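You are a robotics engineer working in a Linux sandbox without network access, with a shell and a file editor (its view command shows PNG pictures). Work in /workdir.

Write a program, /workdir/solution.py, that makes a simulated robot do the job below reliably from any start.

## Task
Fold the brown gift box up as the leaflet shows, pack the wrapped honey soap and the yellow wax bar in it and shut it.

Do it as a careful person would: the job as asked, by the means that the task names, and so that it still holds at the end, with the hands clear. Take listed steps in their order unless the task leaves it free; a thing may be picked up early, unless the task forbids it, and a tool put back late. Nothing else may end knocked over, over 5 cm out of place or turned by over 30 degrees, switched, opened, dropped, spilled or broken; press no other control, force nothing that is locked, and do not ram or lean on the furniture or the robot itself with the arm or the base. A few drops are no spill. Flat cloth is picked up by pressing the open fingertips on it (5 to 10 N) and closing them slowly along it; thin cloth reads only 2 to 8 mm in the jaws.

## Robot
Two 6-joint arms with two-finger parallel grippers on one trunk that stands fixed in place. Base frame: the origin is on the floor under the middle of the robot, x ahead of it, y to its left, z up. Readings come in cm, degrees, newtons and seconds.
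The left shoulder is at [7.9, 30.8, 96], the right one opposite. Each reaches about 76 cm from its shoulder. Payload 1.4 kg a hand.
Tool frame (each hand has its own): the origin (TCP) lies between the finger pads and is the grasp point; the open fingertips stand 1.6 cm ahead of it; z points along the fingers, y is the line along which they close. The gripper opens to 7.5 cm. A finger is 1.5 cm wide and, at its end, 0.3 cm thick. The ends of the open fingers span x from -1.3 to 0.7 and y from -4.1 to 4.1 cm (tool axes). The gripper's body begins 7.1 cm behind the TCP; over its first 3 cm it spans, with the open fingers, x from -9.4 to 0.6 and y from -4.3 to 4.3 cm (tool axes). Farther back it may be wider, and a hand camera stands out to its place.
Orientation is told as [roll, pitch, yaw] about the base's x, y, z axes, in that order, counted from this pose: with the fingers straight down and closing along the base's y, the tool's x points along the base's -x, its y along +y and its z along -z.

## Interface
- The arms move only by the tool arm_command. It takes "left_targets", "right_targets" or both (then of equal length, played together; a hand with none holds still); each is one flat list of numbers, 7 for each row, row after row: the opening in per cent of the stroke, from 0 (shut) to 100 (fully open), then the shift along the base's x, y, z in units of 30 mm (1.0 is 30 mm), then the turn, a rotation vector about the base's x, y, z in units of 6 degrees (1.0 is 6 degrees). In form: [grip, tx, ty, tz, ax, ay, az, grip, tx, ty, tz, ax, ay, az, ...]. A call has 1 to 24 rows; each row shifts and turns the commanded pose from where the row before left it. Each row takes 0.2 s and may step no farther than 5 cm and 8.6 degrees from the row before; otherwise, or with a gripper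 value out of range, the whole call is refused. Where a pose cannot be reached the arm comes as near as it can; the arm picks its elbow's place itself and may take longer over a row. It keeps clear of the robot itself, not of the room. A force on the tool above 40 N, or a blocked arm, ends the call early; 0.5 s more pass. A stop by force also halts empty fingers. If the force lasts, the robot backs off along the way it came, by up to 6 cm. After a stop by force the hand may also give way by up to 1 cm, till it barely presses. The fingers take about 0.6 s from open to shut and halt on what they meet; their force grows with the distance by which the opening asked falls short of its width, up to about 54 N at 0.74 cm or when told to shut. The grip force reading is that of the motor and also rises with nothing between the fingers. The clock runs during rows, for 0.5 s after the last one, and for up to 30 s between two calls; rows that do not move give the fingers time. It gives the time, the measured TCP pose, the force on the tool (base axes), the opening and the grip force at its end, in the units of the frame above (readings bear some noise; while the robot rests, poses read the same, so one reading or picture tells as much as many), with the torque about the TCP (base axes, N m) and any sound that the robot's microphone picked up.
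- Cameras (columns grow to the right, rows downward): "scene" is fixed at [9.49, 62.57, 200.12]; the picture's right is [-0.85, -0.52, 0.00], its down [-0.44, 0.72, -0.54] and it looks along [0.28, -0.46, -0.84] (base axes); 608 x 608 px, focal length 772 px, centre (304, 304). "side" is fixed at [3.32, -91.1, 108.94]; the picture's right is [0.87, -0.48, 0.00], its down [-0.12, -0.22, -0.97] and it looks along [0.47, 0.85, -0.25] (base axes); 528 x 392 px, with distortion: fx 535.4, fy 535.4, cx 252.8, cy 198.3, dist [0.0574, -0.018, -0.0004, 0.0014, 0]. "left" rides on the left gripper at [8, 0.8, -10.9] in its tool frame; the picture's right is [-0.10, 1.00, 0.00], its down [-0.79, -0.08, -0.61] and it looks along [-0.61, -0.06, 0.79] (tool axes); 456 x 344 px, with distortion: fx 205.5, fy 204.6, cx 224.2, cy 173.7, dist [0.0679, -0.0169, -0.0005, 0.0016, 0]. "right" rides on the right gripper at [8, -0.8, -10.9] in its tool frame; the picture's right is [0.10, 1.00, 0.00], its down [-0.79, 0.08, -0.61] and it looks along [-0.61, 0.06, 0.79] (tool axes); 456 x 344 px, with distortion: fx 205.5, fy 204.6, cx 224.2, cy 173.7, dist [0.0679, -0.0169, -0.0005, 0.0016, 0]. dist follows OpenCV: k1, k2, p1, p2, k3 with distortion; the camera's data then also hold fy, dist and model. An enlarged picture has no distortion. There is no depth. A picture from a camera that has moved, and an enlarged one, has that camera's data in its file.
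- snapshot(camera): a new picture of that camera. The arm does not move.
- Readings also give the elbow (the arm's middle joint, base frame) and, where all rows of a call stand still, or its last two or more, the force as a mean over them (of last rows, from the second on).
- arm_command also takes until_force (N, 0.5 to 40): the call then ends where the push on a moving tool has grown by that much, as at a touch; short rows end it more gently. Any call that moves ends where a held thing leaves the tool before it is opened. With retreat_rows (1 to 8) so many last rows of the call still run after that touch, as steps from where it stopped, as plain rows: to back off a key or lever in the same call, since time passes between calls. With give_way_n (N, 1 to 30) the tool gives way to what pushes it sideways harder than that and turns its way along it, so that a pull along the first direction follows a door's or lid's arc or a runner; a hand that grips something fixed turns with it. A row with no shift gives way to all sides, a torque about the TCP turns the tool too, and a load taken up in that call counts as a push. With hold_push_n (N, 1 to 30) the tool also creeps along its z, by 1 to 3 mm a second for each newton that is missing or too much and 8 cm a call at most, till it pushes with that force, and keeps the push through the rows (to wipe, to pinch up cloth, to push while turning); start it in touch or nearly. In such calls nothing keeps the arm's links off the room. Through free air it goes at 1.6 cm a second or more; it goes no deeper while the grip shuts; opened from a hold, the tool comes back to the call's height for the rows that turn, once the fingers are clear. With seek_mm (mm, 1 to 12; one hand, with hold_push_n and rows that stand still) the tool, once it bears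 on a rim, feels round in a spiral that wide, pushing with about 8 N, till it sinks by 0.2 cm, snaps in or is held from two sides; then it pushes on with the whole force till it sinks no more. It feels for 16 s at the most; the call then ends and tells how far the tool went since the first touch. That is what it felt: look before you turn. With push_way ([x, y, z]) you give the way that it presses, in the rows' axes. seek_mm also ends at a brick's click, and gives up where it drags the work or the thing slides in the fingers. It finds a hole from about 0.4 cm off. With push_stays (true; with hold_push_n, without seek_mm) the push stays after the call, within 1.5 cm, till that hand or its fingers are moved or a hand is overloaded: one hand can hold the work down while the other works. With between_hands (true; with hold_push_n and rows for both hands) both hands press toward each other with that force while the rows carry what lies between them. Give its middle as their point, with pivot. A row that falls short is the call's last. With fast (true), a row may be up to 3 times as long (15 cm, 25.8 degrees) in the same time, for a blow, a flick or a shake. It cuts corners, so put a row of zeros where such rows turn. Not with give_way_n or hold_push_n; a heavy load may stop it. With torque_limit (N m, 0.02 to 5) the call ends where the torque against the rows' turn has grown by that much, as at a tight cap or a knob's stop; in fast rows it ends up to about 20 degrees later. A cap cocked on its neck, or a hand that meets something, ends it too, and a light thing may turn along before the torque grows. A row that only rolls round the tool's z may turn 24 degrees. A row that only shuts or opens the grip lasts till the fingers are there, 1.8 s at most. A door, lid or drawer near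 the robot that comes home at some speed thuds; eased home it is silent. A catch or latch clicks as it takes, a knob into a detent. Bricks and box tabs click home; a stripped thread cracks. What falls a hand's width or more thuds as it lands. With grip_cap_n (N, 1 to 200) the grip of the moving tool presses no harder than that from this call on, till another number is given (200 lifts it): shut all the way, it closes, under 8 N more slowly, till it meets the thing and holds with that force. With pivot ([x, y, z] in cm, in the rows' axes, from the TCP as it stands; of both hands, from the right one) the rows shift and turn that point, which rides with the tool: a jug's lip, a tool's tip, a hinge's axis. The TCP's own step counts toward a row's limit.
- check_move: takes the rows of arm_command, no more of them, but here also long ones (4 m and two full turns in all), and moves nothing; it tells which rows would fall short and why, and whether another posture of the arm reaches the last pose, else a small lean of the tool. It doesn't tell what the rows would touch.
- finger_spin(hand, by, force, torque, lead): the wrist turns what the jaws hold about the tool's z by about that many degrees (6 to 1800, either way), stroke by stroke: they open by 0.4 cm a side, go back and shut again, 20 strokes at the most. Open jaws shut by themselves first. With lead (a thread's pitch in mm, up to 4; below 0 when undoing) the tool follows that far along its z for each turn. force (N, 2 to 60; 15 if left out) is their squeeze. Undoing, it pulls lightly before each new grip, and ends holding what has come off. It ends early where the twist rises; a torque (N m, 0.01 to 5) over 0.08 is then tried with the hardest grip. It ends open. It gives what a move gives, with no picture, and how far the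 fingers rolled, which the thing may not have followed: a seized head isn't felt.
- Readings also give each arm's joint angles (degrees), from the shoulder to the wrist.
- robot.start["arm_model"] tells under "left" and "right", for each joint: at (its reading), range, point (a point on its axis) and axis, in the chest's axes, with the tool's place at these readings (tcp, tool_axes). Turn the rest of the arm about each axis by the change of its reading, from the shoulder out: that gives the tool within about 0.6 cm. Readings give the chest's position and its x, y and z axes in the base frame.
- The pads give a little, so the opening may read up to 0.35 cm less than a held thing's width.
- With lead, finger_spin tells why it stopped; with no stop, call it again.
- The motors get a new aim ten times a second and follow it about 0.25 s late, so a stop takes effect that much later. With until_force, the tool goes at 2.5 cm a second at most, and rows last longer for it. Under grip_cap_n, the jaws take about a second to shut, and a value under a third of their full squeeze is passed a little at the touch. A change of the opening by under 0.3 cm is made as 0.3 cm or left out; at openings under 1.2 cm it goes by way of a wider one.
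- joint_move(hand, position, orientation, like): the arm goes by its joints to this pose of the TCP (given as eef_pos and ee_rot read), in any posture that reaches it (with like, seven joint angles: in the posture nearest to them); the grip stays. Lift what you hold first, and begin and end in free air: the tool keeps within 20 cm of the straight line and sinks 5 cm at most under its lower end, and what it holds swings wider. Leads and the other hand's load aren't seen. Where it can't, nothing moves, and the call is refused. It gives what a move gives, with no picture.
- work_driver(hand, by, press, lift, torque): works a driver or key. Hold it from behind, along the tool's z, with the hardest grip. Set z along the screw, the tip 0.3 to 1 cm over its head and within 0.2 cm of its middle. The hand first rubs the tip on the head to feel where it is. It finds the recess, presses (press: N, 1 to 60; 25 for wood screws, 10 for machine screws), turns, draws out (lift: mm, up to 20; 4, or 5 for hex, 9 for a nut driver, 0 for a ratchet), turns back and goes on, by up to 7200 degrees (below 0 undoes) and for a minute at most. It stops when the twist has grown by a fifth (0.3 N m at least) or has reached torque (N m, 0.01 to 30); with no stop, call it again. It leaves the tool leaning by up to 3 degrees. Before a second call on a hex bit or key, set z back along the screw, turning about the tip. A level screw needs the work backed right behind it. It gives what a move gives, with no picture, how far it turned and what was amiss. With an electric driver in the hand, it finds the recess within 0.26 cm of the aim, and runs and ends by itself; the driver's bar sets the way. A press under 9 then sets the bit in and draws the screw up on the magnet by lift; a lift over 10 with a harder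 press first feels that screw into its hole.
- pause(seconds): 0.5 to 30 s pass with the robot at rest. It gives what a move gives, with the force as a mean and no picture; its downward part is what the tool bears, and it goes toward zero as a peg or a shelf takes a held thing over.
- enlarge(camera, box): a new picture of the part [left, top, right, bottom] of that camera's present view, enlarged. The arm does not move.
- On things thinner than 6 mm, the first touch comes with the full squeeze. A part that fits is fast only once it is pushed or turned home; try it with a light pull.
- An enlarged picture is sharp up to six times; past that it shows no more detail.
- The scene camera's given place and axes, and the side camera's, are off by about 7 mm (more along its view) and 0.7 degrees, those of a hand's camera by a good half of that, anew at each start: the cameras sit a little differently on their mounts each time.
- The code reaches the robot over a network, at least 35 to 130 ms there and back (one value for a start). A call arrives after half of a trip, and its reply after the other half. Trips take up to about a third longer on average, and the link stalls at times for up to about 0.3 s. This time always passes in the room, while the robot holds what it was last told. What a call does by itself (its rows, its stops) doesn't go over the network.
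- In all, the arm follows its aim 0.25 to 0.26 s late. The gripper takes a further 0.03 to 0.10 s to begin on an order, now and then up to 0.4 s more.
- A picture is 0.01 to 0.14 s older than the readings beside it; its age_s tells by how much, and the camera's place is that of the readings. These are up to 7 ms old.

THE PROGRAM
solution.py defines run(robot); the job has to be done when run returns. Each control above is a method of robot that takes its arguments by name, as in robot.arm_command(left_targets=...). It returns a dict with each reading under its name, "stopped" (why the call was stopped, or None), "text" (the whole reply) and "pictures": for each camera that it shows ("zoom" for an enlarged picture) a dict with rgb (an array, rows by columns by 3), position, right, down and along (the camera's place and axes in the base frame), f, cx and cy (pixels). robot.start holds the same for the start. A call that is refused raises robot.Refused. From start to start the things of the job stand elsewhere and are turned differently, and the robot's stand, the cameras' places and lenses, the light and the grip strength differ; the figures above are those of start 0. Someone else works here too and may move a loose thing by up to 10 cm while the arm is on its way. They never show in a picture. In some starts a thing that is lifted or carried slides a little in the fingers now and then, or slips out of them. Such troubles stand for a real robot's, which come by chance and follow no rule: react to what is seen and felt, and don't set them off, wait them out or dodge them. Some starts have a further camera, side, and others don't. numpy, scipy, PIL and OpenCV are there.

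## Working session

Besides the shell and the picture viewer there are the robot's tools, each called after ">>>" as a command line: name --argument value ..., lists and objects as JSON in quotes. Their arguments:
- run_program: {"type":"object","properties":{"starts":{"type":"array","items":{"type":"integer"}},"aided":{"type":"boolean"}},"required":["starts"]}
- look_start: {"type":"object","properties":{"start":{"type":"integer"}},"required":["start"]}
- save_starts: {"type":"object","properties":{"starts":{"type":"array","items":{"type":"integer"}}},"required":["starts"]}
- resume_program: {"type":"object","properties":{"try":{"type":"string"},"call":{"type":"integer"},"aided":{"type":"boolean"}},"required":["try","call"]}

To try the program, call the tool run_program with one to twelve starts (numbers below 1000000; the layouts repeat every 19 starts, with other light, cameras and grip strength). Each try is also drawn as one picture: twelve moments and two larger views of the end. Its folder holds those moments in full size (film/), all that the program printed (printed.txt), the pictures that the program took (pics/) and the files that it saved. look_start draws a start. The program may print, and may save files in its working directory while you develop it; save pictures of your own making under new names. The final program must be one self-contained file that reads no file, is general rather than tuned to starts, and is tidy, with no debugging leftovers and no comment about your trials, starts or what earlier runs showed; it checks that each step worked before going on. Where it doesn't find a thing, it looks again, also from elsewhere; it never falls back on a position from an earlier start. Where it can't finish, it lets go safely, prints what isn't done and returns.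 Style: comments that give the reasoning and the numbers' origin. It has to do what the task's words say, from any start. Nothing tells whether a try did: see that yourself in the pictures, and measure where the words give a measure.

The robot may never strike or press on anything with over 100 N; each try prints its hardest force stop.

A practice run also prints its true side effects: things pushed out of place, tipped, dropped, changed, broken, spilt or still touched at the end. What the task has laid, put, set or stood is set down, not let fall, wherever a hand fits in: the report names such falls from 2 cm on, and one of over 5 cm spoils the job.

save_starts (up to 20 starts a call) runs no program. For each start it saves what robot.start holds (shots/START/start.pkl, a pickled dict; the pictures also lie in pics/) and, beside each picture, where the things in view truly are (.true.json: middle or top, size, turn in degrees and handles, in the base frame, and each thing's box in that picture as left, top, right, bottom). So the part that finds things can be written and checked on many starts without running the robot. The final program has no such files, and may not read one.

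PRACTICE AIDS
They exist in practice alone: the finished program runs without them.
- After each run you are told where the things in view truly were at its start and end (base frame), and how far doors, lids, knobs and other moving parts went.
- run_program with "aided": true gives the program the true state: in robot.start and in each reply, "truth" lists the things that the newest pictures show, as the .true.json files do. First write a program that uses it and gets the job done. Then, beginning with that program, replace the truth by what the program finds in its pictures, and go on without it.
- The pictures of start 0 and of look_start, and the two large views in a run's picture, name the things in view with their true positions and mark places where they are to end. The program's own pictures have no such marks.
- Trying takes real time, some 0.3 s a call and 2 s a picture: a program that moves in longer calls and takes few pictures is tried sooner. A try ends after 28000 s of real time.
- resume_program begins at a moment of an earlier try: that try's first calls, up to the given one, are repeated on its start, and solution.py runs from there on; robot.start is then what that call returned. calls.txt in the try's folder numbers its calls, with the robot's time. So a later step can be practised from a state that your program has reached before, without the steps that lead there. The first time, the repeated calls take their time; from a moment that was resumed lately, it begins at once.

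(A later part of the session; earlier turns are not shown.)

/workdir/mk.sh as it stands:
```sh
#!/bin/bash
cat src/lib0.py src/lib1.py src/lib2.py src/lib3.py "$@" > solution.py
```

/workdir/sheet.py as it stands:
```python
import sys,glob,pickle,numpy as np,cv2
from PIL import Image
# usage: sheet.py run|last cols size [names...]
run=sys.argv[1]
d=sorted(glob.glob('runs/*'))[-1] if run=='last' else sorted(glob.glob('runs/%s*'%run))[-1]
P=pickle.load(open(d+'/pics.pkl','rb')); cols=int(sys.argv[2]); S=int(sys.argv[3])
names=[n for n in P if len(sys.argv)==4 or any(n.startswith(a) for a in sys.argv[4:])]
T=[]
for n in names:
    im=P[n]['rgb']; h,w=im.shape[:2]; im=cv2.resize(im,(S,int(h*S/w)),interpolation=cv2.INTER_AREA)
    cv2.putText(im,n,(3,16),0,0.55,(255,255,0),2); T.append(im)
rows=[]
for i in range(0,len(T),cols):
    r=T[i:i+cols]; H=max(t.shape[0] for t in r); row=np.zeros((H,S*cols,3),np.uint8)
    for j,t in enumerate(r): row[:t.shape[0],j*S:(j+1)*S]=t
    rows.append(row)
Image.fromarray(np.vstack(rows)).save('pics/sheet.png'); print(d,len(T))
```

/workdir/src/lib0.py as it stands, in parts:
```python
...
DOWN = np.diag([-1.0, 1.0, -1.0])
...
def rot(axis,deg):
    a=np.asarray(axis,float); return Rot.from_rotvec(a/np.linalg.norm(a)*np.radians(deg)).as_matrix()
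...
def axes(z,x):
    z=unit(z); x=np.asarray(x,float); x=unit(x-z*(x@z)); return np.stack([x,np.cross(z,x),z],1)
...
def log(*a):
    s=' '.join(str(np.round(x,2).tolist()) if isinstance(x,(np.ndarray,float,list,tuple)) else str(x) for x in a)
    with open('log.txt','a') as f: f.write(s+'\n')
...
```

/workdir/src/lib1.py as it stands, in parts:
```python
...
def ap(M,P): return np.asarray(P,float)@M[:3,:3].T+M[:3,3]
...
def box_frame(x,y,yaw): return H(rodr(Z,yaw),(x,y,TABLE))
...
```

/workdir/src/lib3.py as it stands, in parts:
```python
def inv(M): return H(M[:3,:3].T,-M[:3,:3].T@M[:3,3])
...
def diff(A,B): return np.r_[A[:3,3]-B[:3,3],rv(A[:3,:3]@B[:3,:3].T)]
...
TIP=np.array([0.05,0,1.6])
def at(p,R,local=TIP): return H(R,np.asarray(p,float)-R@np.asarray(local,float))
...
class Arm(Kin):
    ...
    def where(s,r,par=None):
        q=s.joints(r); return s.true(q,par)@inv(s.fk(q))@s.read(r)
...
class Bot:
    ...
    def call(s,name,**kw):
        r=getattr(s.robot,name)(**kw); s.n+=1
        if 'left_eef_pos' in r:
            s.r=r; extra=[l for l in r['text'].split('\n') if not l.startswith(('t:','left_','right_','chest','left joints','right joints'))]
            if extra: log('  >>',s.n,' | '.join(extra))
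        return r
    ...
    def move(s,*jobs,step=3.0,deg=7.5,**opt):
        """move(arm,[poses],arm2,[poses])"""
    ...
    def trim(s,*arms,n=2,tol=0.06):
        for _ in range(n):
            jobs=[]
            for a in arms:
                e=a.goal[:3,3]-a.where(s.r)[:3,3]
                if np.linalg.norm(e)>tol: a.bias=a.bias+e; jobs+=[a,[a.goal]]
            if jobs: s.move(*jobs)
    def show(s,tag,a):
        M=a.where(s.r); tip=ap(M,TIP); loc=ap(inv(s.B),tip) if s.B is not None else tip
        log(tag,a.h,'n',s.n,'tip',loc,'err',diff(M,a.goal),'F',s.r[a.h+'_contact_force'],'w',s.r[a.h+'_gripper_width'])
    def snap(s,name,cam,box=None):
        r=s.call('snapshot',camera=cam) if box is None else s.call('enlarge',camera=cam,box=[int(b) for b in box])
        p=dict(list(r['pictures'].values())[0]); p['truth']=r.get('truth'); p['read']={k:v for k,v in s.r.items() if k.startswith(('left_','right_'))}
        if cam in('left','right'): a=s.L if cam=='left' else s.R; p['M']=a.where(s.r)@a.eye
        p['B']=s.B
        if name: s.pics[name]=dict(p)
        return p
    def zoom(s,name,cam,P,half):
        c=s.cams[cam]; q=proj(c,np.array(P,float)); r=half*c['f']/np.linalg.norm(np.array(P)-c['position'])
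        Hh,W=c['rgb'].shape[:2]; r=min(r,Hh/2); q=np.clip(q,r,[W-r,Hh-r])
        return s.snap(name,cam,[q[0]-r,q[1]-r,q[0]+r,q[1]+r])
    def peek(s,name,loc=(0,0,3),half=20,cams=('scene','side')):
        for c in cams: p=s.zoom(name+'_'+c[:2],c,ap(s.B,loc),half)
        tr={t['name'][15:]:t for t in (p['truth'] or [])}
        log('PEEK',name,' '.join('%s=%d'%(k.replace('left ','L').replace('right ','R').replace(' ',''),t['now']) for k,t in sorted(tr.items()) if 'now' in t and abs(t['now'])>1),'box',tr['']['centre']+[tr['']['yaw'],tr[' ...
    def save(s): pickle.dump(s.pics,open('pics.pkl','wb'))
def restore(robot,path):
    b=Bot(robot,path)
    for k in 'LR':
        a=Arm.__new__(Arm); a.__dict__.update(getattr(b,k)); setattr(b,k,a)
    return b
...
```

>>> run_program --starts '[1]' --aided true

```text
start 1: the program ran to its end; ended at 69 s after 53 calls; force stops 0; side effects: none; picture: runs/009_start1/film.png
truly, at the start (base frame, cm): brown gift box middle [35.6, -8.9, 74.1], turned -98.0 degrees; wrapped honey soap middle [48.4, 18.2, 75.0], turned 131.0 degrees; brown gift box inside top [36.0, -9.0, 74.3], turned -98.0 degrees; yellow wax bar middle [48.1, -35.0, 74.8], turned -161.0 degrees; brown gift box right inner wall middle [33.0, -28.2, 74.1], turned to 0.0 degrees (shut 90.0, open 0.0); brown gift box left inner wall middle [38.2, 10.3, 74.1], turned to 0.0 degrees (shut 90.0, open 0.0); brown gift box right wall top middle [33.4, -24.8, 74.1], turned to 0.0 degrees (shut 90.0, open 0.0); brown gift box left wall top middle [37.7, 6.9, 74.1], turned to 0.0 degrees (shut 90.0, open 0.0); brown gift box right outer wall middle [33.9, -21.3, 74.1], turned to -0.0 degrees (shut 90.0, open 0.0); brown gift box left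 front ear middle [28.8, 3.5, 74.1], turned to -0.0 degrees (shut 90.0, open 0.0); brown gift box right front ear middle [25.7, -19.1, 74.1], turned to -0.0 degrees (shut 90.0, open 0.0); brown gift box right back ear middle [42.4, -21.3, 74.1], turned to 0.0 degrees (shut 90.0, open 0.0); brown gift box left outer wall middle [37.3, 3.5, 74.1], turned to -0.0 degrees (shut 90.0, open 0.0)
truly, at the end (base frame, cm): brown gift box middle [34.6, -5.8, 74.1], turned -95.0 degrees; wrapped honey soap middle [48.4, 18.2, 75.0], turned 131.0 degrees; brown gift box inside top [35.0, -5.8, 74.3], turned -95.0 degrees; yellow wax bar middle [48.1, -35.0, 74.8], turned -161.0 degrees; brown gift box right inner wall middle [32.8, -25.1, 74.2], turned to 0.0 degrees (shut 90.0, open 0.0); brown gift box right wall top middle [33.1, -21.7, 74.1], turned to 0.0 degrees (shut 90.0, open 0.0); brown gift box right outer wall middle [33.5, -18.2, 74.1], turned to -0.0 degrees (shut 90.0, open 0.0); brown gift box right front ear middle [25.2, -16.4, 74.2], turned to 0.0 degrees (shut 90.0, open 0.0); brown gift box right back ear middle [41.9, -17.9, 74.2], turned to 0.0 degrees (shut 90.0, open 0.0); brown gift box left inner wall middle [36.4, 13.5, 74.2], turned to -0.0 degrees (shut 90.0, open 0.0); brown gift box left wall top middle [36.1, 10.1, 74.2], turned to 0.0 degrees (shut 90.0, open 0.0); brown gift box right lid wing middle [50.5, -17.8, 74.2], turned to 0.0 degrees (shut 90.0, open 0.0); brown gift box left front ear middle [27.3, 6.3, 74.2], turned to 0.0 degrees (shut 90.0, open 0.0); brown gift box left outer wall middle [35.7, 6.6, 74.2], turned to 0.0 degrees (shut 90.0, open 0.0); brown gift box front wall middle [26.1, -5.0, 74.2], turned to 0.0 degrees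 (shut 90.0, open 0.0); brown gift box back wall middle [43.1, -6.6, 74.2], turned to 0.0 degrees (shut 90.0, open 0.0)
truly, parts that move: brown gift box right inner wall turns from 90 (shut) to 0 (open) degrees: 0 at the start, 0 to 0 on the way, 0 at the end; brown gift box left inner wall turns from 90 (shut) to 0 (open) degrees: 0 at the start, 0 to 0 on the way, -0 at the end; brown gift box right wall top turns from 90 (shut) to 0 (open) degrees: 0 at the start, 0 to 0 on the way, 0 at the end; brown gift box left wall top turns from 90 (shut) to 0 (open) degrees: 0 at the start, 0 to 0 on the way, 0 at the end; brown gift box right outer wall turns from 90 (shut) to 0 (open) degrees: -0 at the start, -0 to -0 on the way, -0 at the end; brown gift box left front ear turns from 90 (shut) to 0 (open) degrees: -0 at the start, -0 to -0 on the way, 0 at the end; brown gift box right front ear turns from 90 (shut) to 0 (open) degrees: -0 at the start, -0 to -0 on the way, 0 at the end; brown gift box right back ear turns from 90 (shut) to 0 (open) degrees: 0 at the start, 0 to 0 on the way, 0 at the end
```

```bash
cd /workdir; grep -v '^cal' $(ls -d runs/* | tail -1)/log.txt | cut -c1-170; python3 sheet.py last 4 400 press drag
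```

```text
eye right [0.53, -0.01, -0.42] [0.13, -1.54, -0.13, 1.59]
view 0 [0.01, -0.4, -0.1, 0.68, 1.21, -6.37] 128 174 0.06
view 1 [-0.23, 0.04, 0.16, 0.08, 0.16, 0.56] 103 122 0.06
view 2 [-0.24, -0.19, -0.02, 0.39, 0.09, 0.07] 114 123 0.05
view 3 [-0.26, -0.04, 0.08, 0.31, 0.24, 0.8] 110 126 0.04
view 4 [0.06, 0.17, 0.09, -0.25, -0.11, 0.3] 118 170 0.05
view 5 [0.16, 0.19, 0.03, -0.18, -0.13, -0.16] 160 235 0.05
view 6 [0.08, 0.06, 0.28, 0.11, -0.31, 0.0] 135 172 0.06
view 7 [-0.12, 0.08, -0.11, 0.41, -0.2, -0.4] 147 213 0.04
eye left [0.04, -0.31, 0.06] [-0.24, -2.84, 0.23, 2.75]
view 0 [0.09, -0.24, -0.11, 0.75, -1.42, 3.0] 147 188 0.05
view 1 [-0.17, 0.13, -0.08, 0.44, 0.23, -0.04] 182 234 0.06
view 2 [-0.02, 0.29, -0.04, 0.65, -0.06, 0.15] 186 238 0.07
view 3 [-0.23, 0.02, 0.04, -0.04, 0.32, 0.25] 124 133 0.04
view 4 [0.01, 0.04, 0.01, 0.05, -0.27, -0.17] 137 179 0.04
view 5 [0.08, 0.1, 0.06, -0.15, -0.31, 0.1] 103 130 0.06
view 6 [0.06, 0.05, 0.12, -0.07, -0.22, -0.24] 214 249 0.07
view 7 [0.05, -0.22, -0.09, -0.57, -0.11, 0.12] 126 249 0.05
MARK cal call 36
above right n 39 tip [-0.05, 6.02, 1.21] err [0.04, 0.05, -0.07, -0.04, 0.5, 0.36] F [-7.2, -4.2, 1.4] w 7.51
z 0.5 right n 40 tip [-0.11, 6.14, 0.85] err [0.16, 0.08, 0.07, 0.09, 0.31, 0.37] F [0.1, -0.7, 1.0] w 7.51
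z 0.2 right n 41 tip [-0.11, 6.14, 0.6] err [0.16, 0.09, 0.12, 0.09, 0.31, 0.37] F [0.1, 0.0, -0.6] w 7.51
z 0.0 right n 42 tip [-0.12, 6.16, 0.42] err [0.18, 0.1, 0.14, 0.1, 0.32, 0.37] F [0.4, -0.4, 0.5] w 7.51
z -0.2 right n 43 tip [-0.14, 6.17, 0.4] err [0.19, 0.11, 0.32, 0.1, 0.32, 0.37] F [0.5, -1.2, 2.0] w 7.51
z -0.4 right n 44 tip [-0.14, 6.15, 0.39] err [0.18, 0.12, 0.51, 0.1, 0.32, 0.37] F [-1.2, -2.4, 3.1] w 7.51
z -0.6 right n 45 tip [-0.14, 6.18, 0.38] err [0.2, 0.11, 0.7, 0.09, 0.21, 0.37] F [-0.3, -0.9, 3.5] w 7.51
z -0.8 right n 46 tip [-0.15, 6.17, 0.37] err [0.19, 0.12, 0.89, 0.09, 0.21, 0.37] F [-1.2, -1.8, 3.7] w 7.51
z -1.0 right n 47 tip [-0.16, 6.18, 0.36] err [0.2, 0.13, 1.08, 0.09, 0.21, 0.37] F [-2.6, -0.9, 5.3] w 7.51
PEEK pressright  box [48.1, -35.0, 74.8, -161.0, 0.0]
drag right n 50 tip [-8.67, 3.26, 0.42] err [0.45, -0.03, 0.74, -0.11, -0.47, -0.22] F [-7.2, -7.2, 2.6] w 7.48
PEEK drag  box [48.1, -35.0, 74.8, -161.0, 0.0]
runs/009_start1 4
```

View /workdir/pics/sheet.png

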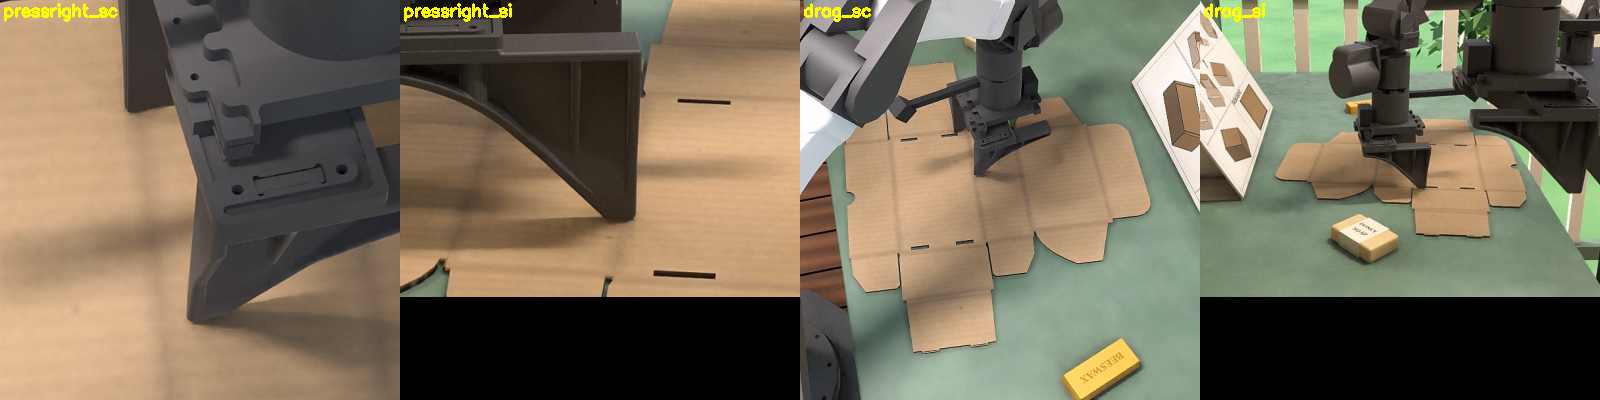

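```bash
cd /workdir
sed -i "s/for t in (p\['truth'\] or \[\])}/for t in (p['truth'] or []) if t['name'].startswith('brown')}/" src/lib3.py
cat > exp/e4.py <<'EOF'
def relook(b,name=None):
    c=b.zoom(name,'scene',ap(b.B,(0,6,0)),30); tr=[t for t in c['truth'] if t['name']=='brown gift box'][0]
    b.B=box_frame(*tr['centre'][:2],tr['yaw']); log('box',tr['centre'],tr['yaw'])
def run(robot):
    b=restore(robot,'/workdir/runs/009_start1/state_cal.pkl')
    try:
        arm=b.R
        for dz,dy,g,R in ((-2,5,100,DOWN),(-3.5,-5,100,DOWN),(-2,5,0,DOWN),(-2,-5,0,rot(Y,-30)@DOWN),(-2,5,0,rot(X,40)@DOWN)):
            p=ap(b.B,(0,7,T)); b.move(arm,[(at(p+[0,0,5],R),g),at(p+[0,0,dz],R)]); b.show('press',arm)
            b.move(arm,[at(p+[0,dy,dz],R)],step=0.5); b.show('drag',arm)
            b.move(arm,[at(p+[0,dy,4],R)]); relook(b)
    finally: b.save()
EOF
./mk.sh exp/e4.py
```

```text
(no output)
```

>>> resume_program --try "009_start1" --call 36 --aided true

```text
start 1: the program ran to its end; ended at 79 s after 20 calls; force stops 0; side effects: none; picture: runs/010_start1/film.png
truly, at the start (base frame, cm): brown gift box middle [35.6, -8.9, 74.1], turned -98.0 degrees; wrapped honey soap middle [48.4, 18.2, 75.0], turned 131.0 degrees; brown gift box inside top [36.0, -9.0, 74.3], turned -98.0 degrees; yellow wax bar middle [48.1, -35.0, 74.8], turned -161.0 degrees; brown gift box right inner wall middle [33.0, -28.2, 74.1], turned to 0.0 degrees (shut 90.0, open 0.0); brown gift box left inner wall middle [38.2, 10.3, 74.1], turned to 0.0 degrees (shut 90.0, open 0.0); brown gift box right wall top middle [33.4, -24.8, 74.1], turned to 0.0 degrees (shut 90.0, open 0.0); brown gift box left wall top middle [37.7, 6.9, 74.1], turned to 0.0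 degrees (shut 90.0, open 0.0); brown gift box right outer wall middle [33.9, -21.3, 74.1], turned to -0.0 degrees (shut 90.0, open 0.0); brown gift box left front ear middle [28.8, 3.5, 74.1], turned to -0.0 degrees (shut 90.0, open 0.0); brown gift box right front ear middle [25.7, -19.1, 74.1], turned to -0.0 degrees (shut 90.0, open 0.0); brown gift box right back ear middle [42.4, -21.3, 74.1], turned to 0.0 degrees (shut 90.0, open 0.0); brown gift box left outer wall middle [37.3, 3.5, 74.1], turned to -0.0 degrees (shut 90.0, open 0.0)
truly, at the end (base frame, cm): brown gift box middle [38.5, -1.3, 74.2], turned -95.0 degrees; wrapped honey soap middle [49.1, 19.0, 75.0], turned 121.0 degrees; brown gift box inside top [38.9, -1.4, 74.3], turned -95.0 degrees; yellow wax bar middle [48.1, -35.0, 74.8], turned -161.0 degrees; brown gift box back wall middle [47.0, -2.0, 74.1], turned to 0.0 degrees (shut 90.0, open 0.0); brown gift box right back ear middle [46.0, -13.4, 74.2], turned to 0.6 degrees (shut 90.0, open 0.0); brown gift box lid middle [55.4, -2.7, 74.2], turned to 0.0 degrees (shut 90.0, open 0.0); brown gift box left back ear middle [47.8, 9.3, 74.2], turned to 0.2 degrees (shut 90.0, open 0.0); brown gift box right outer wall middle [37.5, -13.8, 74.2], turned to 0.0 degrees (shut 90.0, open 0.0); brown gift box right lid wing middle [54.6, -13.2, 74.2], turned to 0.1 degrees (shut 90.0, open 0.0); brown gift box front wall middle [30.0, -0.7, 74.2], turned to 0.0 degrees (shut 90.0, open 0.0); brown gift box left outer wall middle [39.5, 11.1, 74.2], turned to 0.0 degrees (shut 90.0, open 0.0); brown gift box left lid wing middle [56.3, 7.8, 74.2], turned to 0.1 degrees (shut 90.0, open 0.0); brown gift box right wall top middle [37.2, -17.3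, 74.2], turned to 0.0 degrees (shut 90.0, open 0.0); brown gift box right front ear middle [29.2, -12.0, 74.2], turned to 0.0 degrees (shut 90.0, open 0.0); brown gift box left wall top middle [39.8, 14.6, 74.2], turned to 0.0 degrees (shut 90.0, open 0.0)
truly, parts that move: brown gift box right inner wall turns from 90 (shut) to 0 (open) degrees: 0 at the start, 0 to 0 on the way, 0 at the end; brown gift box left inner wall turns from 90 (shut) to 0 (open) degrees: 0 at the start, 0 to 0 on the way, 0 at the end; brown gift box right wall top turns from 90 (shut) to 0 (open) degrees: 0 at the start, 0 to 0 on the way, 0 at the end; brown gift box left wall top turns from 90 (shut) to 0 (open) degrees: 0 at the start, 0 to 0 on the way, 0 at the end; brown gift box right outer wall turns from 90 (shut) to 0 (open) degrees: -0 at the start, -0 to 0.3 on the way, 0 at the end; brown gift box left front ear turns from 90 (shut) to 0 (open) degrees: -0 at the start, -0 to -0 on the way, 0 at the end; brown gift box right front ear turns from 90 (shut) to 0 (open) degrees: -0 at the start, -0 to -0 on the way, 0 at the end; brown gift box right back ear turns from 90 (shut) to 0 (open) degrees: 0 at the start, 0 to 0.6 on the way, 0.6 at the end
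```

```bash
cd /workdir; grep -v '^cal' $(ls -d runs/* | tail -1)/log.txt | cut -c1-170
```

```text
press right n 37 tip [0.09, 7.08, 0.28] err [0.07, -0.1, 2.0, 0.03, 0.08, 0.37] F [-6.8, -3.8, 9.6] w 7.51
drag right n 38 tip [-4.18, 6.93, 0.37] err [0.51, -0.84, 2.09, -0.4, 0.3, 0.17] F [-2.5, -4.6, 6.2] w 7.48
box [35.9, -5.5, 74.2] -97.0
press right n 41 tip [-0.24, 7.16, 0.25] err [0.19, 0.21, 3.47, 0.14, 0.05, 0.28] F [-3.9, -1.8, 14.3] w 7.48
drag right n 42 tip [0.95, 7.68, 0.68] err [0.53, 3.79, 3.89, 6.71, -0.95, 0.18] F [0.5, 5.6, 13.2] w 7.45
box [36.3, -6.9, 74.2] -97.0
press right n 45 tip [-0.15, 7.1, 0.31] err [0.12, 0.13, 2.03, 0.35, 0.29, 0.37] F [1.2, 0.6, 10.3] w 0.0
drag right n 46 tip [-3.18, 6.86, 0.39] err [0.25, -1.76, 2.11, -2.44, 0.24, 0.13] F [-1.4, -3.5, 5.8] w 0.0
box [36.4, -4.4, 74.1] -97.0
press right n 49 tip [-0.41, 7.7, 0.52] err [0.72, 0.31, 2.22, 0.65, -1.2, -0.17] F [-3.0, -0.6, 11.7] w 0.0
drag right n 50 tip [1.59, 9.02, 0.54] err [1.72, 3.0, 2.2, 6.08, -3.86, 1.69] F [-1.1, 2.2, 5.4] w 0.0
box [37.7, -5.7, 74.2] -97.0
press right n 53 tip [-0.42, 7.21, 0.44] err [0.27, 0.35, 2.13, 2.06, -0.04, 0.51] F [-5.1, -3.8, 9.2] w 0.0
drag right n 54 tip [-5.01, 7.32, 0.48] err [0.92, -0.11, 2.16, 1.98, -0.36, -0.19] F [-0.9, -5.2, 9.1] w 0.0
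box [38.5, -1.3, 74.2] -95.0
```

```bash
cd /workdir
cat > exp/e5.py <<'EOF'
U,V,W=X,Y,Z
def run(robot):
    b=restore(robot,'/workdir/runs/009_start1/state_cal.pkl'); B=b.B; L,R=b.L,b.R
    try:
        hold=lambda z:B@at((-4,0,T+z),axes(rot(V,-25)@-W,-V))
        def fin(u,w,lean,wd=3.0):
            Rr=axes(rot(V,lean)@-W,-V); y=Rr[:,1]; s=np.sign(y[0])
            return B@at((u,0,w),Rr,(0.05,s*wd/2,1.6))
        b.move(L,[(hold(6),0),hold(-2)],R,[(fin(23.3,6,30),40),fin(23.3,1,30)]); b.trim(R); b.show('hold',L)
        b.move(R,[fin(23.3,0,30)]); b.show('down',R)
        b.move(R,[fin(21.7,0,30)],step=.5); b.show('in',R); b.peek('in',(22,0,1),4)
        arc=lambda a,r:(9.33+r*np.cos(np.radians(a)),.14+r*np.sin(np.radians(a)))
        b.move(R,[fin(*arc(a,12.3),30) for a in (2,5,8,11)],step=.5); b.show('up',R); b.peek('up',(19,0,1),7)
        b.move(R,[fin(*arc(a,12.3),30) for a in (15,20,25,30)],step=1); b.show('up',R); b.peek('up2',(17,0,3),10)
        b.move(R,[fin(*arc(a,11.3),30) for a in (40,50,60)],step=1); b.show('up',R); b.peek('up3',(14,0,5),12)
        b.move(R,[fin(24,12,30)]); b.peek('free',(14,0,5),12)
    finally: b.save()
EOF
./mk.sh exp/e5.py; cat > lg.sh <<'EOF'
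#!/bin/bash
d=$(ls -d /workdir/runs/* | tail -1); echo $d; grep -v '^cal\|^view\|^eye' $d/log.txt | cut -c1-${1:-220}
EOF
chmod +x lg.sh
```

```text
(no output)
```

>>> resume_program --try "009_start1" --call 36 --aided true

```text
start 1: the program ran to its end; ended at 65 s after 19 calls; force stops 0; side effects: gate box is still touched; picture: runs/011_start1/film.png
truly, at the start (base frame, cm): brown gift box middle [35.6, -8.9, 74.1], turned -98.0 degrees; wrapped honey soap middle [48.4, 18.2, 75.0], turned 131.0 degrees; brown gift box inside top [36.0, -9.0, 74.3], turned -98.0 degrees; yellow wax bar middle [48.1, -35.0, 74.8], turned -161.0 degrees; brown gift box right inner wall middle [33.0, -28.2, 74.1], turned to 0.0 degrees (shut 90.0, open 0.0); brown gift box left inner wall middle [38.2, 10.3, 74.1], turned to 0.0 degrees (shut 90.0, open 0.0); brown gift box right wall top middle [33.4, -24.8, 74.1], turned to 0.0 degrees (shut 90.0, open 0.0); brown gift box left wall top middle [37.7, 6.9, 74.1], turned to 0.0 degrees (shut 90.0, open 0.0); brown gift box right outer wall middle [33.9, -21.3, 74.1], turned to -0.0 degrees (shut 90.0, open 0.0); brown gift box left front ear middle [28.8, 3.5, 74.1], turned to -0.0 degrees (shut 90.0, open 0.0); brown gift box right front ear middle [25.7, -19.1, 74.1], turned to -0.0 degrees (shut 90.0, open 0.0); brown gift box right back ear middle [42.4, -21.3, 74.1], turned to 0.0 degrees (shut 90.0, open 0.0); brown gift box left outer wall middle [37.3, 3.5, 74.1], turned to -0.0 degrees (shut 90.0, open 0.0)
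truly, at the end (base frame, cm): brown gift box middle [35.7, -9.1, 74.1], turned -98.0 degrees; wrapped honey soap middle [48.4, 18.2, 75.0], turned 131.0 degrees; brown gift box inside top [36.0, -9.2, 74.3], turned -98.0 degrees; yellow wax bar middle [48.1, -35.0, 74.8], turned -161.0 degrees; brown gift box left outer wall middle [37.3, 3.3, 74.2], turned to 0.0 degrees (shut 90.0, open 0.0); brown gift box back wall middle [44.1, -10.3, 74.1], turned to 0.0 degrees (shut 90.0, open 0.0); brown gift box front wall middle [27.2, -8.0, 74.2], turned to 0.0 degrees (shut 90.0, open 0.0); brown gift box left back ear middle [45.5, 1.0, 74.2], turned to 0.0 degrees (shut 90.0, open 0.0); brown gift box left front ear middle [28.8, 3.3, 74.2], turned to 0.0 degrees (shut 90.0, open 0.0); brown gift box left wall top middle [37.8, 6.7, 74.2], turned to -0.0 degrees (shut 90.0, open 0.0); brown gift box right inner wall middle [33.1, -28.3, 74.3], turned to 1.1 degrees (shut 90.0, open 0.0); brown gift box left inner wall middle [38.2, 10.1, 74.2], turned to -0.0 degrees (shut 90.0, open 0.0); brown gift box right wall top middle [33.5, -25.0, 74.2], turned to 1.0 degrees (shut 90.0, open 0.0); brown gift box right outer wall middle [34.0, -21.5, 74.2], turned to 0.0 degrees (shut 90.0, open 0.0); brown gift box lid middle [52.4, -11.4, 74.2], turned to -0.0 degrees (shut 90.0, open 0.0); brown gift box left lid wing middle [53.9, -1.0, 74.1], turned to 0.0 degrees (shut 90.0, open 0.0)
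truly, parts that move: brown gift box right inner wall turns from 90 (shut) to 0 (open) degrees: 0 at the start, 0 to 1.1 on the way, 1.1 at the end; brown gift box left inner wall turns from 90 (shut) to 0 (open) degrees: 0 at the start, 0 to 0 on the way, -0 at the end; brown gift box right wall top turns from 90 (shut) to 0 (open) degrees: 0 at the start, 0 to 1 on the way, 1 at the end; brown gift box left wall top turns from 90 (shut) to 0 (open) degrees: 0 at the start, 0 to 0 on the way, -0 at the end; brown gift box right outer wall turns from 90 (shut) to 0 (open) degrees: -0 at the start, -0 to -0 on the way, 0 at the end; brown gift box left front ear turns from 90 (shut) to 0 (open) degrees: -0 at the start, -0 to -0 on the way, 0 at the end; brown gift box right front ear turns from 90 (shut) to 0 (open) degrees: -0 at the start, -0 to -0 on the way, -0 at the end; brown gift box right back ear turns from 90 (shut) to 0 (open) degrees: 0 at the start, 0 to 0 on the way, 0 at the end
```

```bash
cd /workdir; ./lg.sh; python3 sheet.py last 4 380
```

```text
/workdir/runs/011_start1
hold left n 39 tip [-3.63, 0.21, 0.39] err [0.17, -0.36, 2.1, -1.21, 0.3, -0.53] F [-2.5, 3.9, 7.9] w 0.0
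down right n 40 tip [22.07, 0.1, 0.98] err [0.1, -0.07, 0.23, -0.36, 0.32, 0.52] F [1.9, -1.1, 4.5] w 3.03
in right n 41 tip [21.35, 0.2, 0.92] err [0.07, -0.94, 0.19, -1.44, 0.1, -0.17] F [-1.1, -4.4, 6.0] w 3.06
PEEK in  box [35.6, -9.1, 74.1, -98.0, 0.0]
up right n 44 tip [20.58, -0.2, 2.69] err [-0.24, -0.41, -0.53, -1.22, 0.62, 0.66] F [-0.3, -0.1, -0.5] w 3.03
PEEK up Rinnerwall=1 box [35.6, -9.1, 74.1, -98.0, 0.0]
up right n 47 tip [19.04, -0.17, 6.55] err [-0.19, -0.31, -0.48, -0.71, 0.66, 0.43] F [1.0, -1.0, -2.0] w 3.03
PEEK up2 Rinnerwall=1 box [35.6, -9.1, 74.1, -98.0, 0.0]
up right n 50 tip [13.89, -0.18, 10.19] err [-0.19, -0.17, -0.47, -0.61, 0.61, 0.16] F [1.3, -1.1, -1.0] w 3.03
PEEK up3 Rinnerwall=1 box [35.6, -9.1, 74.1, -98.0, 0.0]
PEEK free Rinnerwall=1 box [35.7, -9.1, 74.1, -98.0, 0.0]
runs/011_start1 10
```

View /workdir/pics/sheet.png

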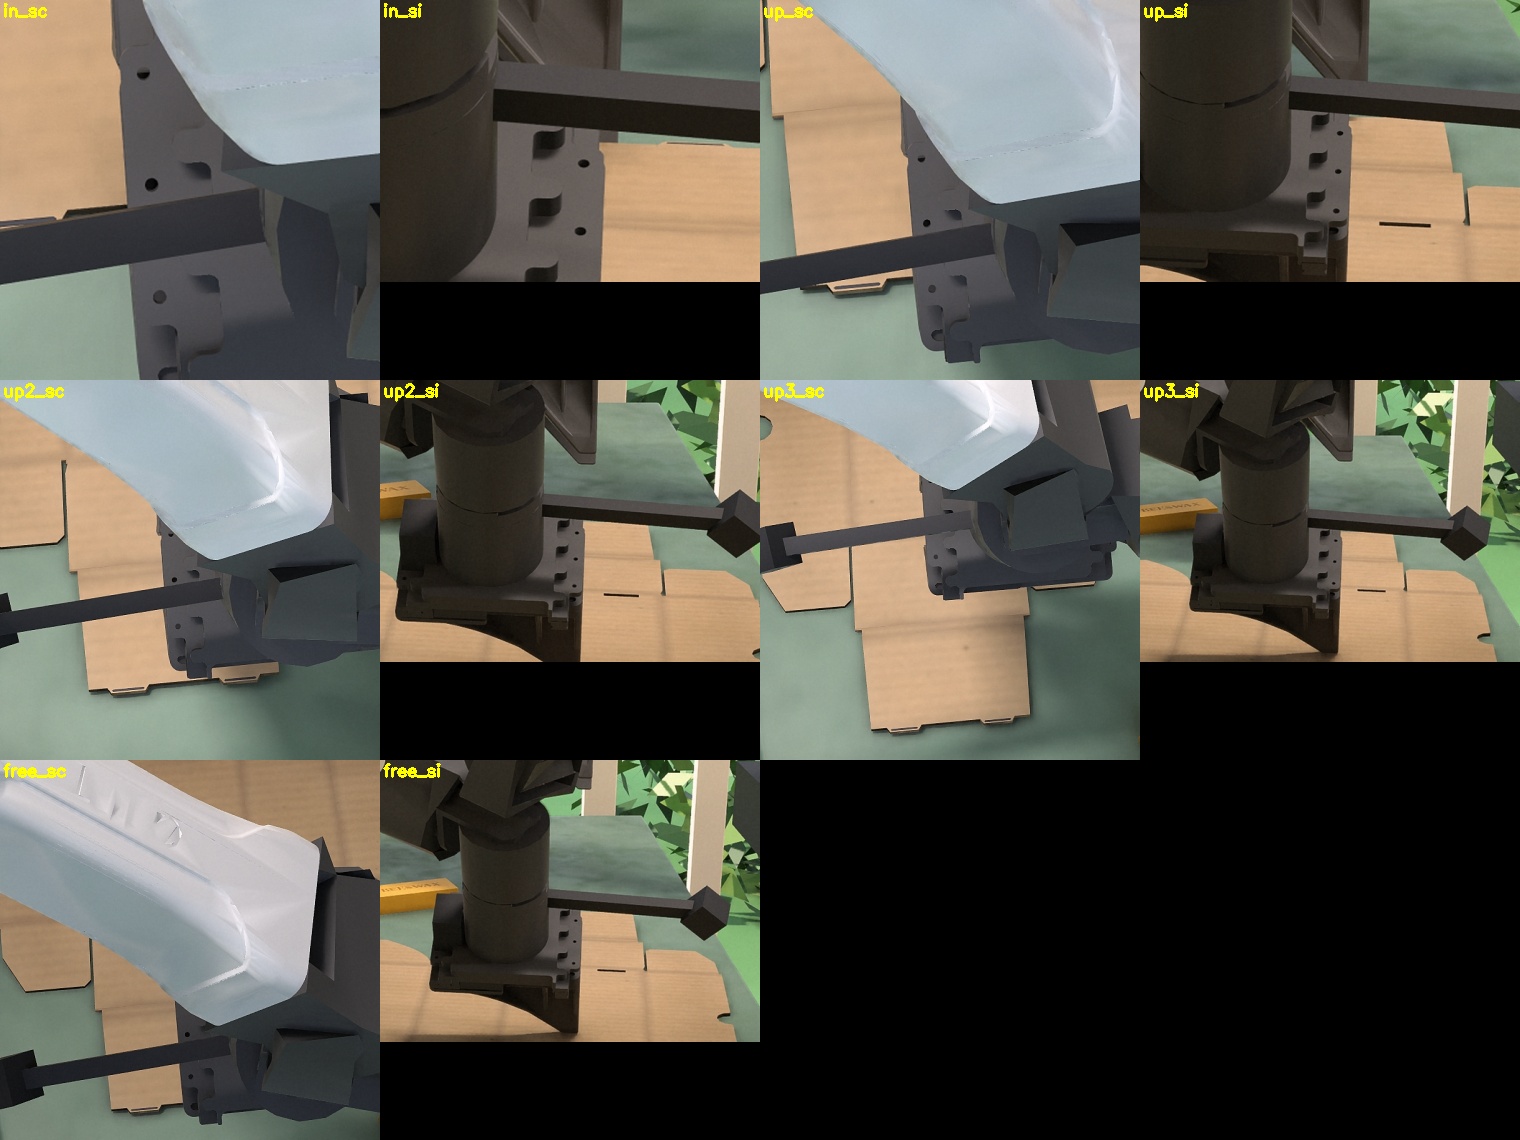

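```bash
cd /workdir; cat >> src/lib3.py <<'EOF'
U,V,W=X,Y,Z
def angs(tr):
    return ' '.join('%s=%.0f'%(t['name'][15:].replace('left ','L').replace('right ','R').replace(' ','').replace('wall',''),t['now']) for t in sorted(tr or [],key=lambda t:t['name']) if 'now' in t and abs(t['now'])>.7)
def cam(b,name,arm,box=None):
    c=b.snap(name,arm.h,box); M=arm.where(b.r); bx=[t for t in c['truth'] or [] if t['name']=='brown gift box']
    log(name,arm.h[0],b.n,'tip',ap(inv(b.B),ap(M,TIP)),'err',b.B[:3,:3].T@diff(M,arm.goal)[:3],'w',b.r[arm.h+'_gripper_width'],angs(c['truth']),*([bx[0]['centre'],bx[0]['yaw'],bx[0]['tilt']] if bx else []))
def pol(c,a,r): return c[0]+r*np.cos(np.radians(a)),c[1]+r*np.sin(np.radians(a))
EOF
cat > exp/e5.py <<'EOF'
def run(robot):
    b=restore(robot,'/workdir/runs/009_start1/state_cal.pkl'); B=b.B; L,R=b.L,b.R
    try:
        hold=lambda z:B@at((-4,0,T+z),axes(rot(V,-15)@-W,-V))
        def fin(u,w,lean,wd=3.0):
            Rr=axes(rot(V,lean)@-W,-V); y=Rr[:,1]; s=np.sign(y[0])
            return B@at((u,0,w),Rr,(0.05,s*wd/2,1.6))
        b.move(L,[(hold(6),0),hold(-3)])
        for lean in (12,45,65):
            b.move(R,[(fin(24,6,lean),40),fin(23.8,1,lean)]); b.trim(R)
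            b.move(R,[fin(23.8,-.1,lean)]); b.move(R,[fin(21.2,-.1,lean)],step=.5); cam(b,'in%d'%lean,R,[160,110,290,208])
            for i,w in enumerate((.4,.8,1.2,1.7,2.5)):
                b.move(R,[fin(21.2,w,lean)],step=.2); cam(b,'up%d_%d'%(lean,i),R,[160,110,290,208])
            b.move(R,[fin(25,5,lean)])
    finally: b.save()
EOF
./mk.sh exp/e5.py
```

```text
(no output)
```

>>> resume_program --try "009_start1" --call 36 --aided true

```text
start 1: the program ran to its end; ended at 93 s after 52 calls; force stops 1, the hardest at 40 N; side effects: gate box is still touched; picture: runs/012_start1/film.png
truly, at the start (base frame, cm): brown gift box middle [35.6, -8.9, 74.1], turned -98.0 degrees; wrapped honey soap middle [48.4, 18.2, 75.0], turned 131.0 degrees; brown gift box inside top [36.0, -9.0, 74.3], turned -98.0 degrees; yellow wax bar middle [48.1, -35.0, 74.8], turned -161.0 degrees; brown gift box right inner wall middle [33.0, -28.2, 74.1], turned to 0.0 degrees (shut 90.0, open 0.0); brown gift box left inner wall middle [38.2, 10.3, 74.1], turned to 0.0 degrees (shut 90.0, open 0.0); brown gift box right wall top middle [33.4, -24.8, 74.1], turned to 0.0 degrees (shut 90.0, open 0.0); brown gift box left wall top middle [37.7, 6.9, 74.1], turned to 0.0 degrees (shut 90.0, open 0.0); brown gift box right outer wall middle [33.9, -21.3, 74.1], turned to -0.0 degrees (shut 90.0, open 0.0); brown gift box left front ear middle [28.8, 3.5, 74.1], turned to -0.0 degrees (shut 90.0, open 0.0); brown gift box right front ear middle [25.7, -19.1, 74.1], turned to -0.0 degrees (shut 90.0, open 0.0); brown gift box right back ear middle [42.4, -21.3, 74.1], turned to 0.0 degrees (shut 90.0, open 0.0); brown gift box left outer wall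 middle [37.3, 3.5, 74.1], turned to -0.0 degrees (shut 90.0, open 0.0)
truly, at the end (base frame, cm): brown gift box middle [35.9, -7.5, 74.1], turned -99.0 degrees; wrapped honey soap middle [48.4, 18.2, 75.0], turned 131.0 degrees; brown gift box inside top [36.3, -7.6, 74.3], turned -99.0 degrees; yellow wax bar middle [48.1, -35.0, 74.8], turned -161.0 degrees; brown gift box back wall middle [44.3, -8.9, 74.1], turned to -0.0 degrees (shut 90.0, open 0.0); brown gift box front wall middle [27.4, -6.2, 74.2], turned to 0.0 degrees (shut 90.0, open 0.0); brown gift box left outer wall middle [37.9, 4.8, 74.2], turned to 0.0 degrees (shut 90.0, open 0.0); brown gift box right inner wall middle [32.8, -26.7, 74.2], turned to -0.0 degrees (shut 90.0, open 0.0); brown gift box left back ear middle [46.0, 2.4, 74.2], turned to 0.0 degrees (shut 90.0, open 0.0); brown gift box left front ear middle [29.4, 5.1, 74.2], turned to 0.0 degrees (shut 90.0, open 0.0); brown gift box right wall top middle [33.3, -23.3, 74.2], turned to -0.0 degrees (shut 90.0, open 0.0); brown gift box left wall top middle [38.4, 8.3, 74.2], turned to -0.0 degrees (shut 90.0, open 0.0); brown gift box right outer wall middle [33.9, -19.9, 74.2], turned to 0.1 degrees (shut 90.0, open 0.0); brown gift box left inner wall middle [39.0, 11.6, 74.2], turned to -0.0 degrees (shut 90.0, open 0.0); brown gift box right back ear middle [42.3, -20.1, 74.2], turned to 0.0 degrees (shut 90.0, open 0.0); brown gift box right front ear middle [25.7, -17.4, 74.2], turned to 0.0 degrees (shut 90.0, open 0.0)
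truly, parts that move: brown gift box right inner wall turns from 90 (shut) to 0 (open) degrees: 0 at the start, 0 to 0 on the way, -0 at the end; brown gift box left inner wall turns from 90 (shut) to 0 (open) degrees: 0 at the start, 0 to 0 on the way, -0 at the end; brown gift box right wall top turns from 90 (shut) to 0 (open) degrees: 0 at the start, 0 to 0 on the way, -0 at the end; brown gift box left wall top turns from 90 (shut) to 0 (open) degrees: 0 at the start, 0 to 0 on the way, -0 at the end; brown gift box right outer wall turns from 90 (shut) to 0 (open) degrees: -0 at the start, -0 to 0.2 on the way, 0.1 at the end; brown gift box left front ear turns from 90 (shut) to 0 (open) degrees: -0 at the start, -0 to -0 on the way, 0 at the end; brown gift box right front ear turns from 90 (shut) to 0 (open) degrees: -0 at the start, -0 to -0 on the way, 0 at the end; brown gift box right back ear turns from 90 (shut) to 0 (open) degrees: 0 at the start, 0 to 0 on the way, 0 at the end
```

```bash
cd /workdir; ./lg.sh; python3 sheet.py last 6 270
```

```text
/workdir/runs/012_start1
  >> 37 stops so far: 1, the hardest at 40 N | stopped in row 17 (left hand): the force on the tool passed its limit at 40 N (the readings are from after the stop); the commanded pose is now the measured one
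  >> 38 stops so far: 1, the hardest at 40 N
  >> 39 stops so far: 1, the hardest at 40 N
  >> 40 stops so far: 1, the hardest at 40 N
  >> 41 stops so far: 1, the hardest at 40 N
  >> 42 stops so far: 1, the hardest at 40 N
in12 r 43 tip [20.89, 0.17, 0.36] err [1.09, 0.18, 0.16] w 2.99  [35.6, -8.8, 74.2] -98.0 0
  >> 44 stops so far: 1, the hardest at 40 N
up12_0 r 45 tip [20.21, 0.03, 0.49] err [0.43, 0.05, -0.21] w 2.96  [35.8, -8.0, 74.1] -98.0 0
  >> 46 stops so far: 1, the hardest at 40 N
up12_1 r 47 tip [20.07, 0.01, 0.74] err [0.3, 0.03, -0.36] w 2.96  [35.8, -8.0, 74.2] -98.0 0
  >> 48 stops so far: 1, the hardest at 40 N
up12_2 r 49 tip [19.95, -0.1, 1.15] err [0.19, -0.07, -0.35] w 2.96  [35.8, -8.0, 74.1] -98.0 0
  >> 50 stops so far: 1, the hardest at 40 N
up12_3 r 51 tip [20.03, 0.13, 1.72] err [0.27, 0.14, -0.28] w 2.96  [35.8, -8.0, 74.1] -98.0 0
  >> 52 stops so far: 1, the hardest at 40 N
up12_4 r 53 tip [20.06, -0.02, 2.4] err [0.29, -0.01, -0.4] w 2.96  [35.8, -8.0, 74.1] -98.0 0
  >> 54 stops so far: 1, the hardest at 40 N
  >> 55 stops so far: 1, the hardest at 40 N
  >> 56 stops so far: 1, the hardest at 40 N
  >> 57 stops so far: 1, the hardest at 40 N
  >> 58 stops so far: 1, the hardest at 40 N
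  >> 59 stops so far: 1, the hardest at 40 N
in45 r 60 tip [21.26, 0.61, 1.29] err [1.09, 0.59, 0.36] w 2.96  [35.8, -8.0, 74.1] -98.0 0
  >> 61 stops so far: 1, the hardest at 40 N
up45_0 r 62 tip [20.53, 0.3, 1.35] err [0.36, 0.31, -0.08] w 2.96  [35.8, -8.0, 74.1] -98.0 0
  >> 63 stops so far: 1, the hardest at 40 N
up45_1 r 64 tip [20.29, -0.25, 1.4] err [0.12, -0.23, -0.44] w 2.96  [35.8, -7.7, 74.1] -99.0 0
  >> 65 stops so far: 1, the hardest at 40 N
up45_2 r 66 tip [20.26, -0.17, 1.69] err [0.09, -0.15, -0.55] w 2.96  [35.8, -7.7, 74.1] -99.0 0
  >> 67 stops so far: 1, the hardest at 40 N
up45_3 r 68 tip [20.26, -0.19, 2.19] err [0.1, -0.17, -0.55] w 2.96  [35.8, -7.7, 74.1] -99.0 0
  >> 69 stops so far: 1, the hardest at 40 N
up45_4 r 70 tip [20.21, -0.22, 2.99] err [0.05, -0.2, -0.55] w 2.96  [35.8, -7.7, 74.1] -99.0 0
  >> 71 stops so far: 1, the hardest at 40 N
  >> 72 stops so far: 1, the hardest at 40 N
  >> 73 stops so far: 1, the hardest at 40 N
  >> 74 stops so far: 1, the hardest at 40 N
  >> 75 stops so far: 1, the hardest at 40 N
  >> 76 stops so far: 1, the hardest at 40 N
in65 r 77 tip [21.03, 0.38, 1.68] err [0.46, 0.37, 0.42] w 2.96  [35.8, -7.7, 74.1] -99.0 0
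  >> 78 stops so far: 1, the hardest at 40 N
up65_0 r 79 tip [20.63, -0.25, 1.73] err [0.06, -0.23, -0.04] w 2.96  [35.9, -7.5, 74.1] -99.0 0
  >> 80 stops so far: 1, the hardest at 40 N
up65_1 r 81 tip [20.63, -0.09, 1.91] err [0.06, -0.08, -0.26] w 2.96  [35.9, -7.5, 74.1] -99.0 0
  >> 82 stops so far: 1, the hardest at 40 N
up65_2 r 83 tip [20.66, -0.05, 2.27] err [0.09, -0.04, -0.29] w 2.96  [35.9, -7.5, 74.1] -99.0 0
  >> 84 stops so far: 1, the hardest at 40 N
up65_3 r 85 tip [20.66, -0.0, 2.78] err [0.09, 0.0, -0.27] w 2.96  [35.9, -7.5, 74.1] -99.0 0
  >> 86 stops so far: 1, the hardest at 40 N
up65_4 r 87 tip [20.53, -0.05, 3.59] err [-0.04, -0.03, -0.26] w 2.96  [35.9, -7.5, 74.1] -99.0 0
  >> 88 stops so far: 1, the hardest at 40 N
runs/012_start1 18
```

View /workdir/pics/sheet.png

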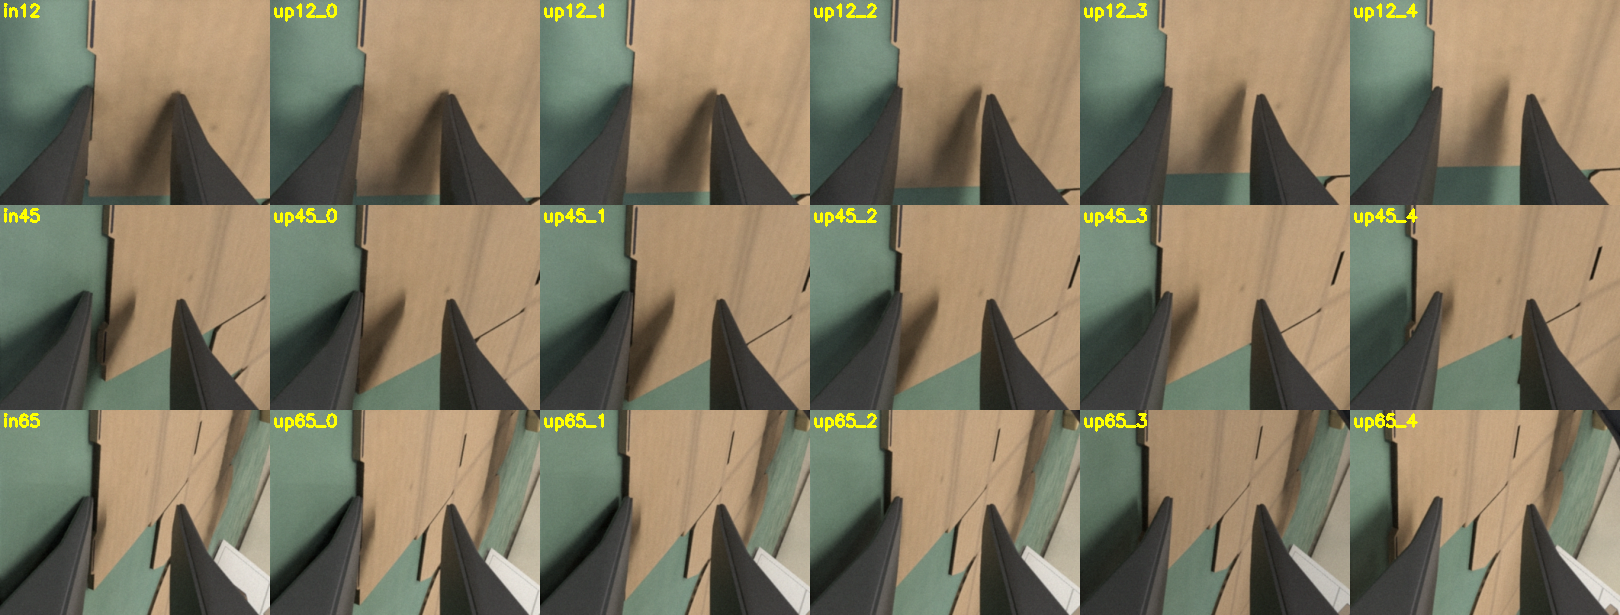

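```bash
cd /workdir
sed -i "s/'chest','left joints','right joints'))\]/'chest','left joints','right joints','stops so far'))]/" src/lib3.py
sed -i "s/b.move(L,\[(hold(6),0),hold(-3)\])/b.move(L,[(hold(6),0),hold(1)]); b.move(L,[hold(-3)],step=.4)/" exp/e5.py; ./mk.sh exp/e5.py
```

```text
(no output)
```

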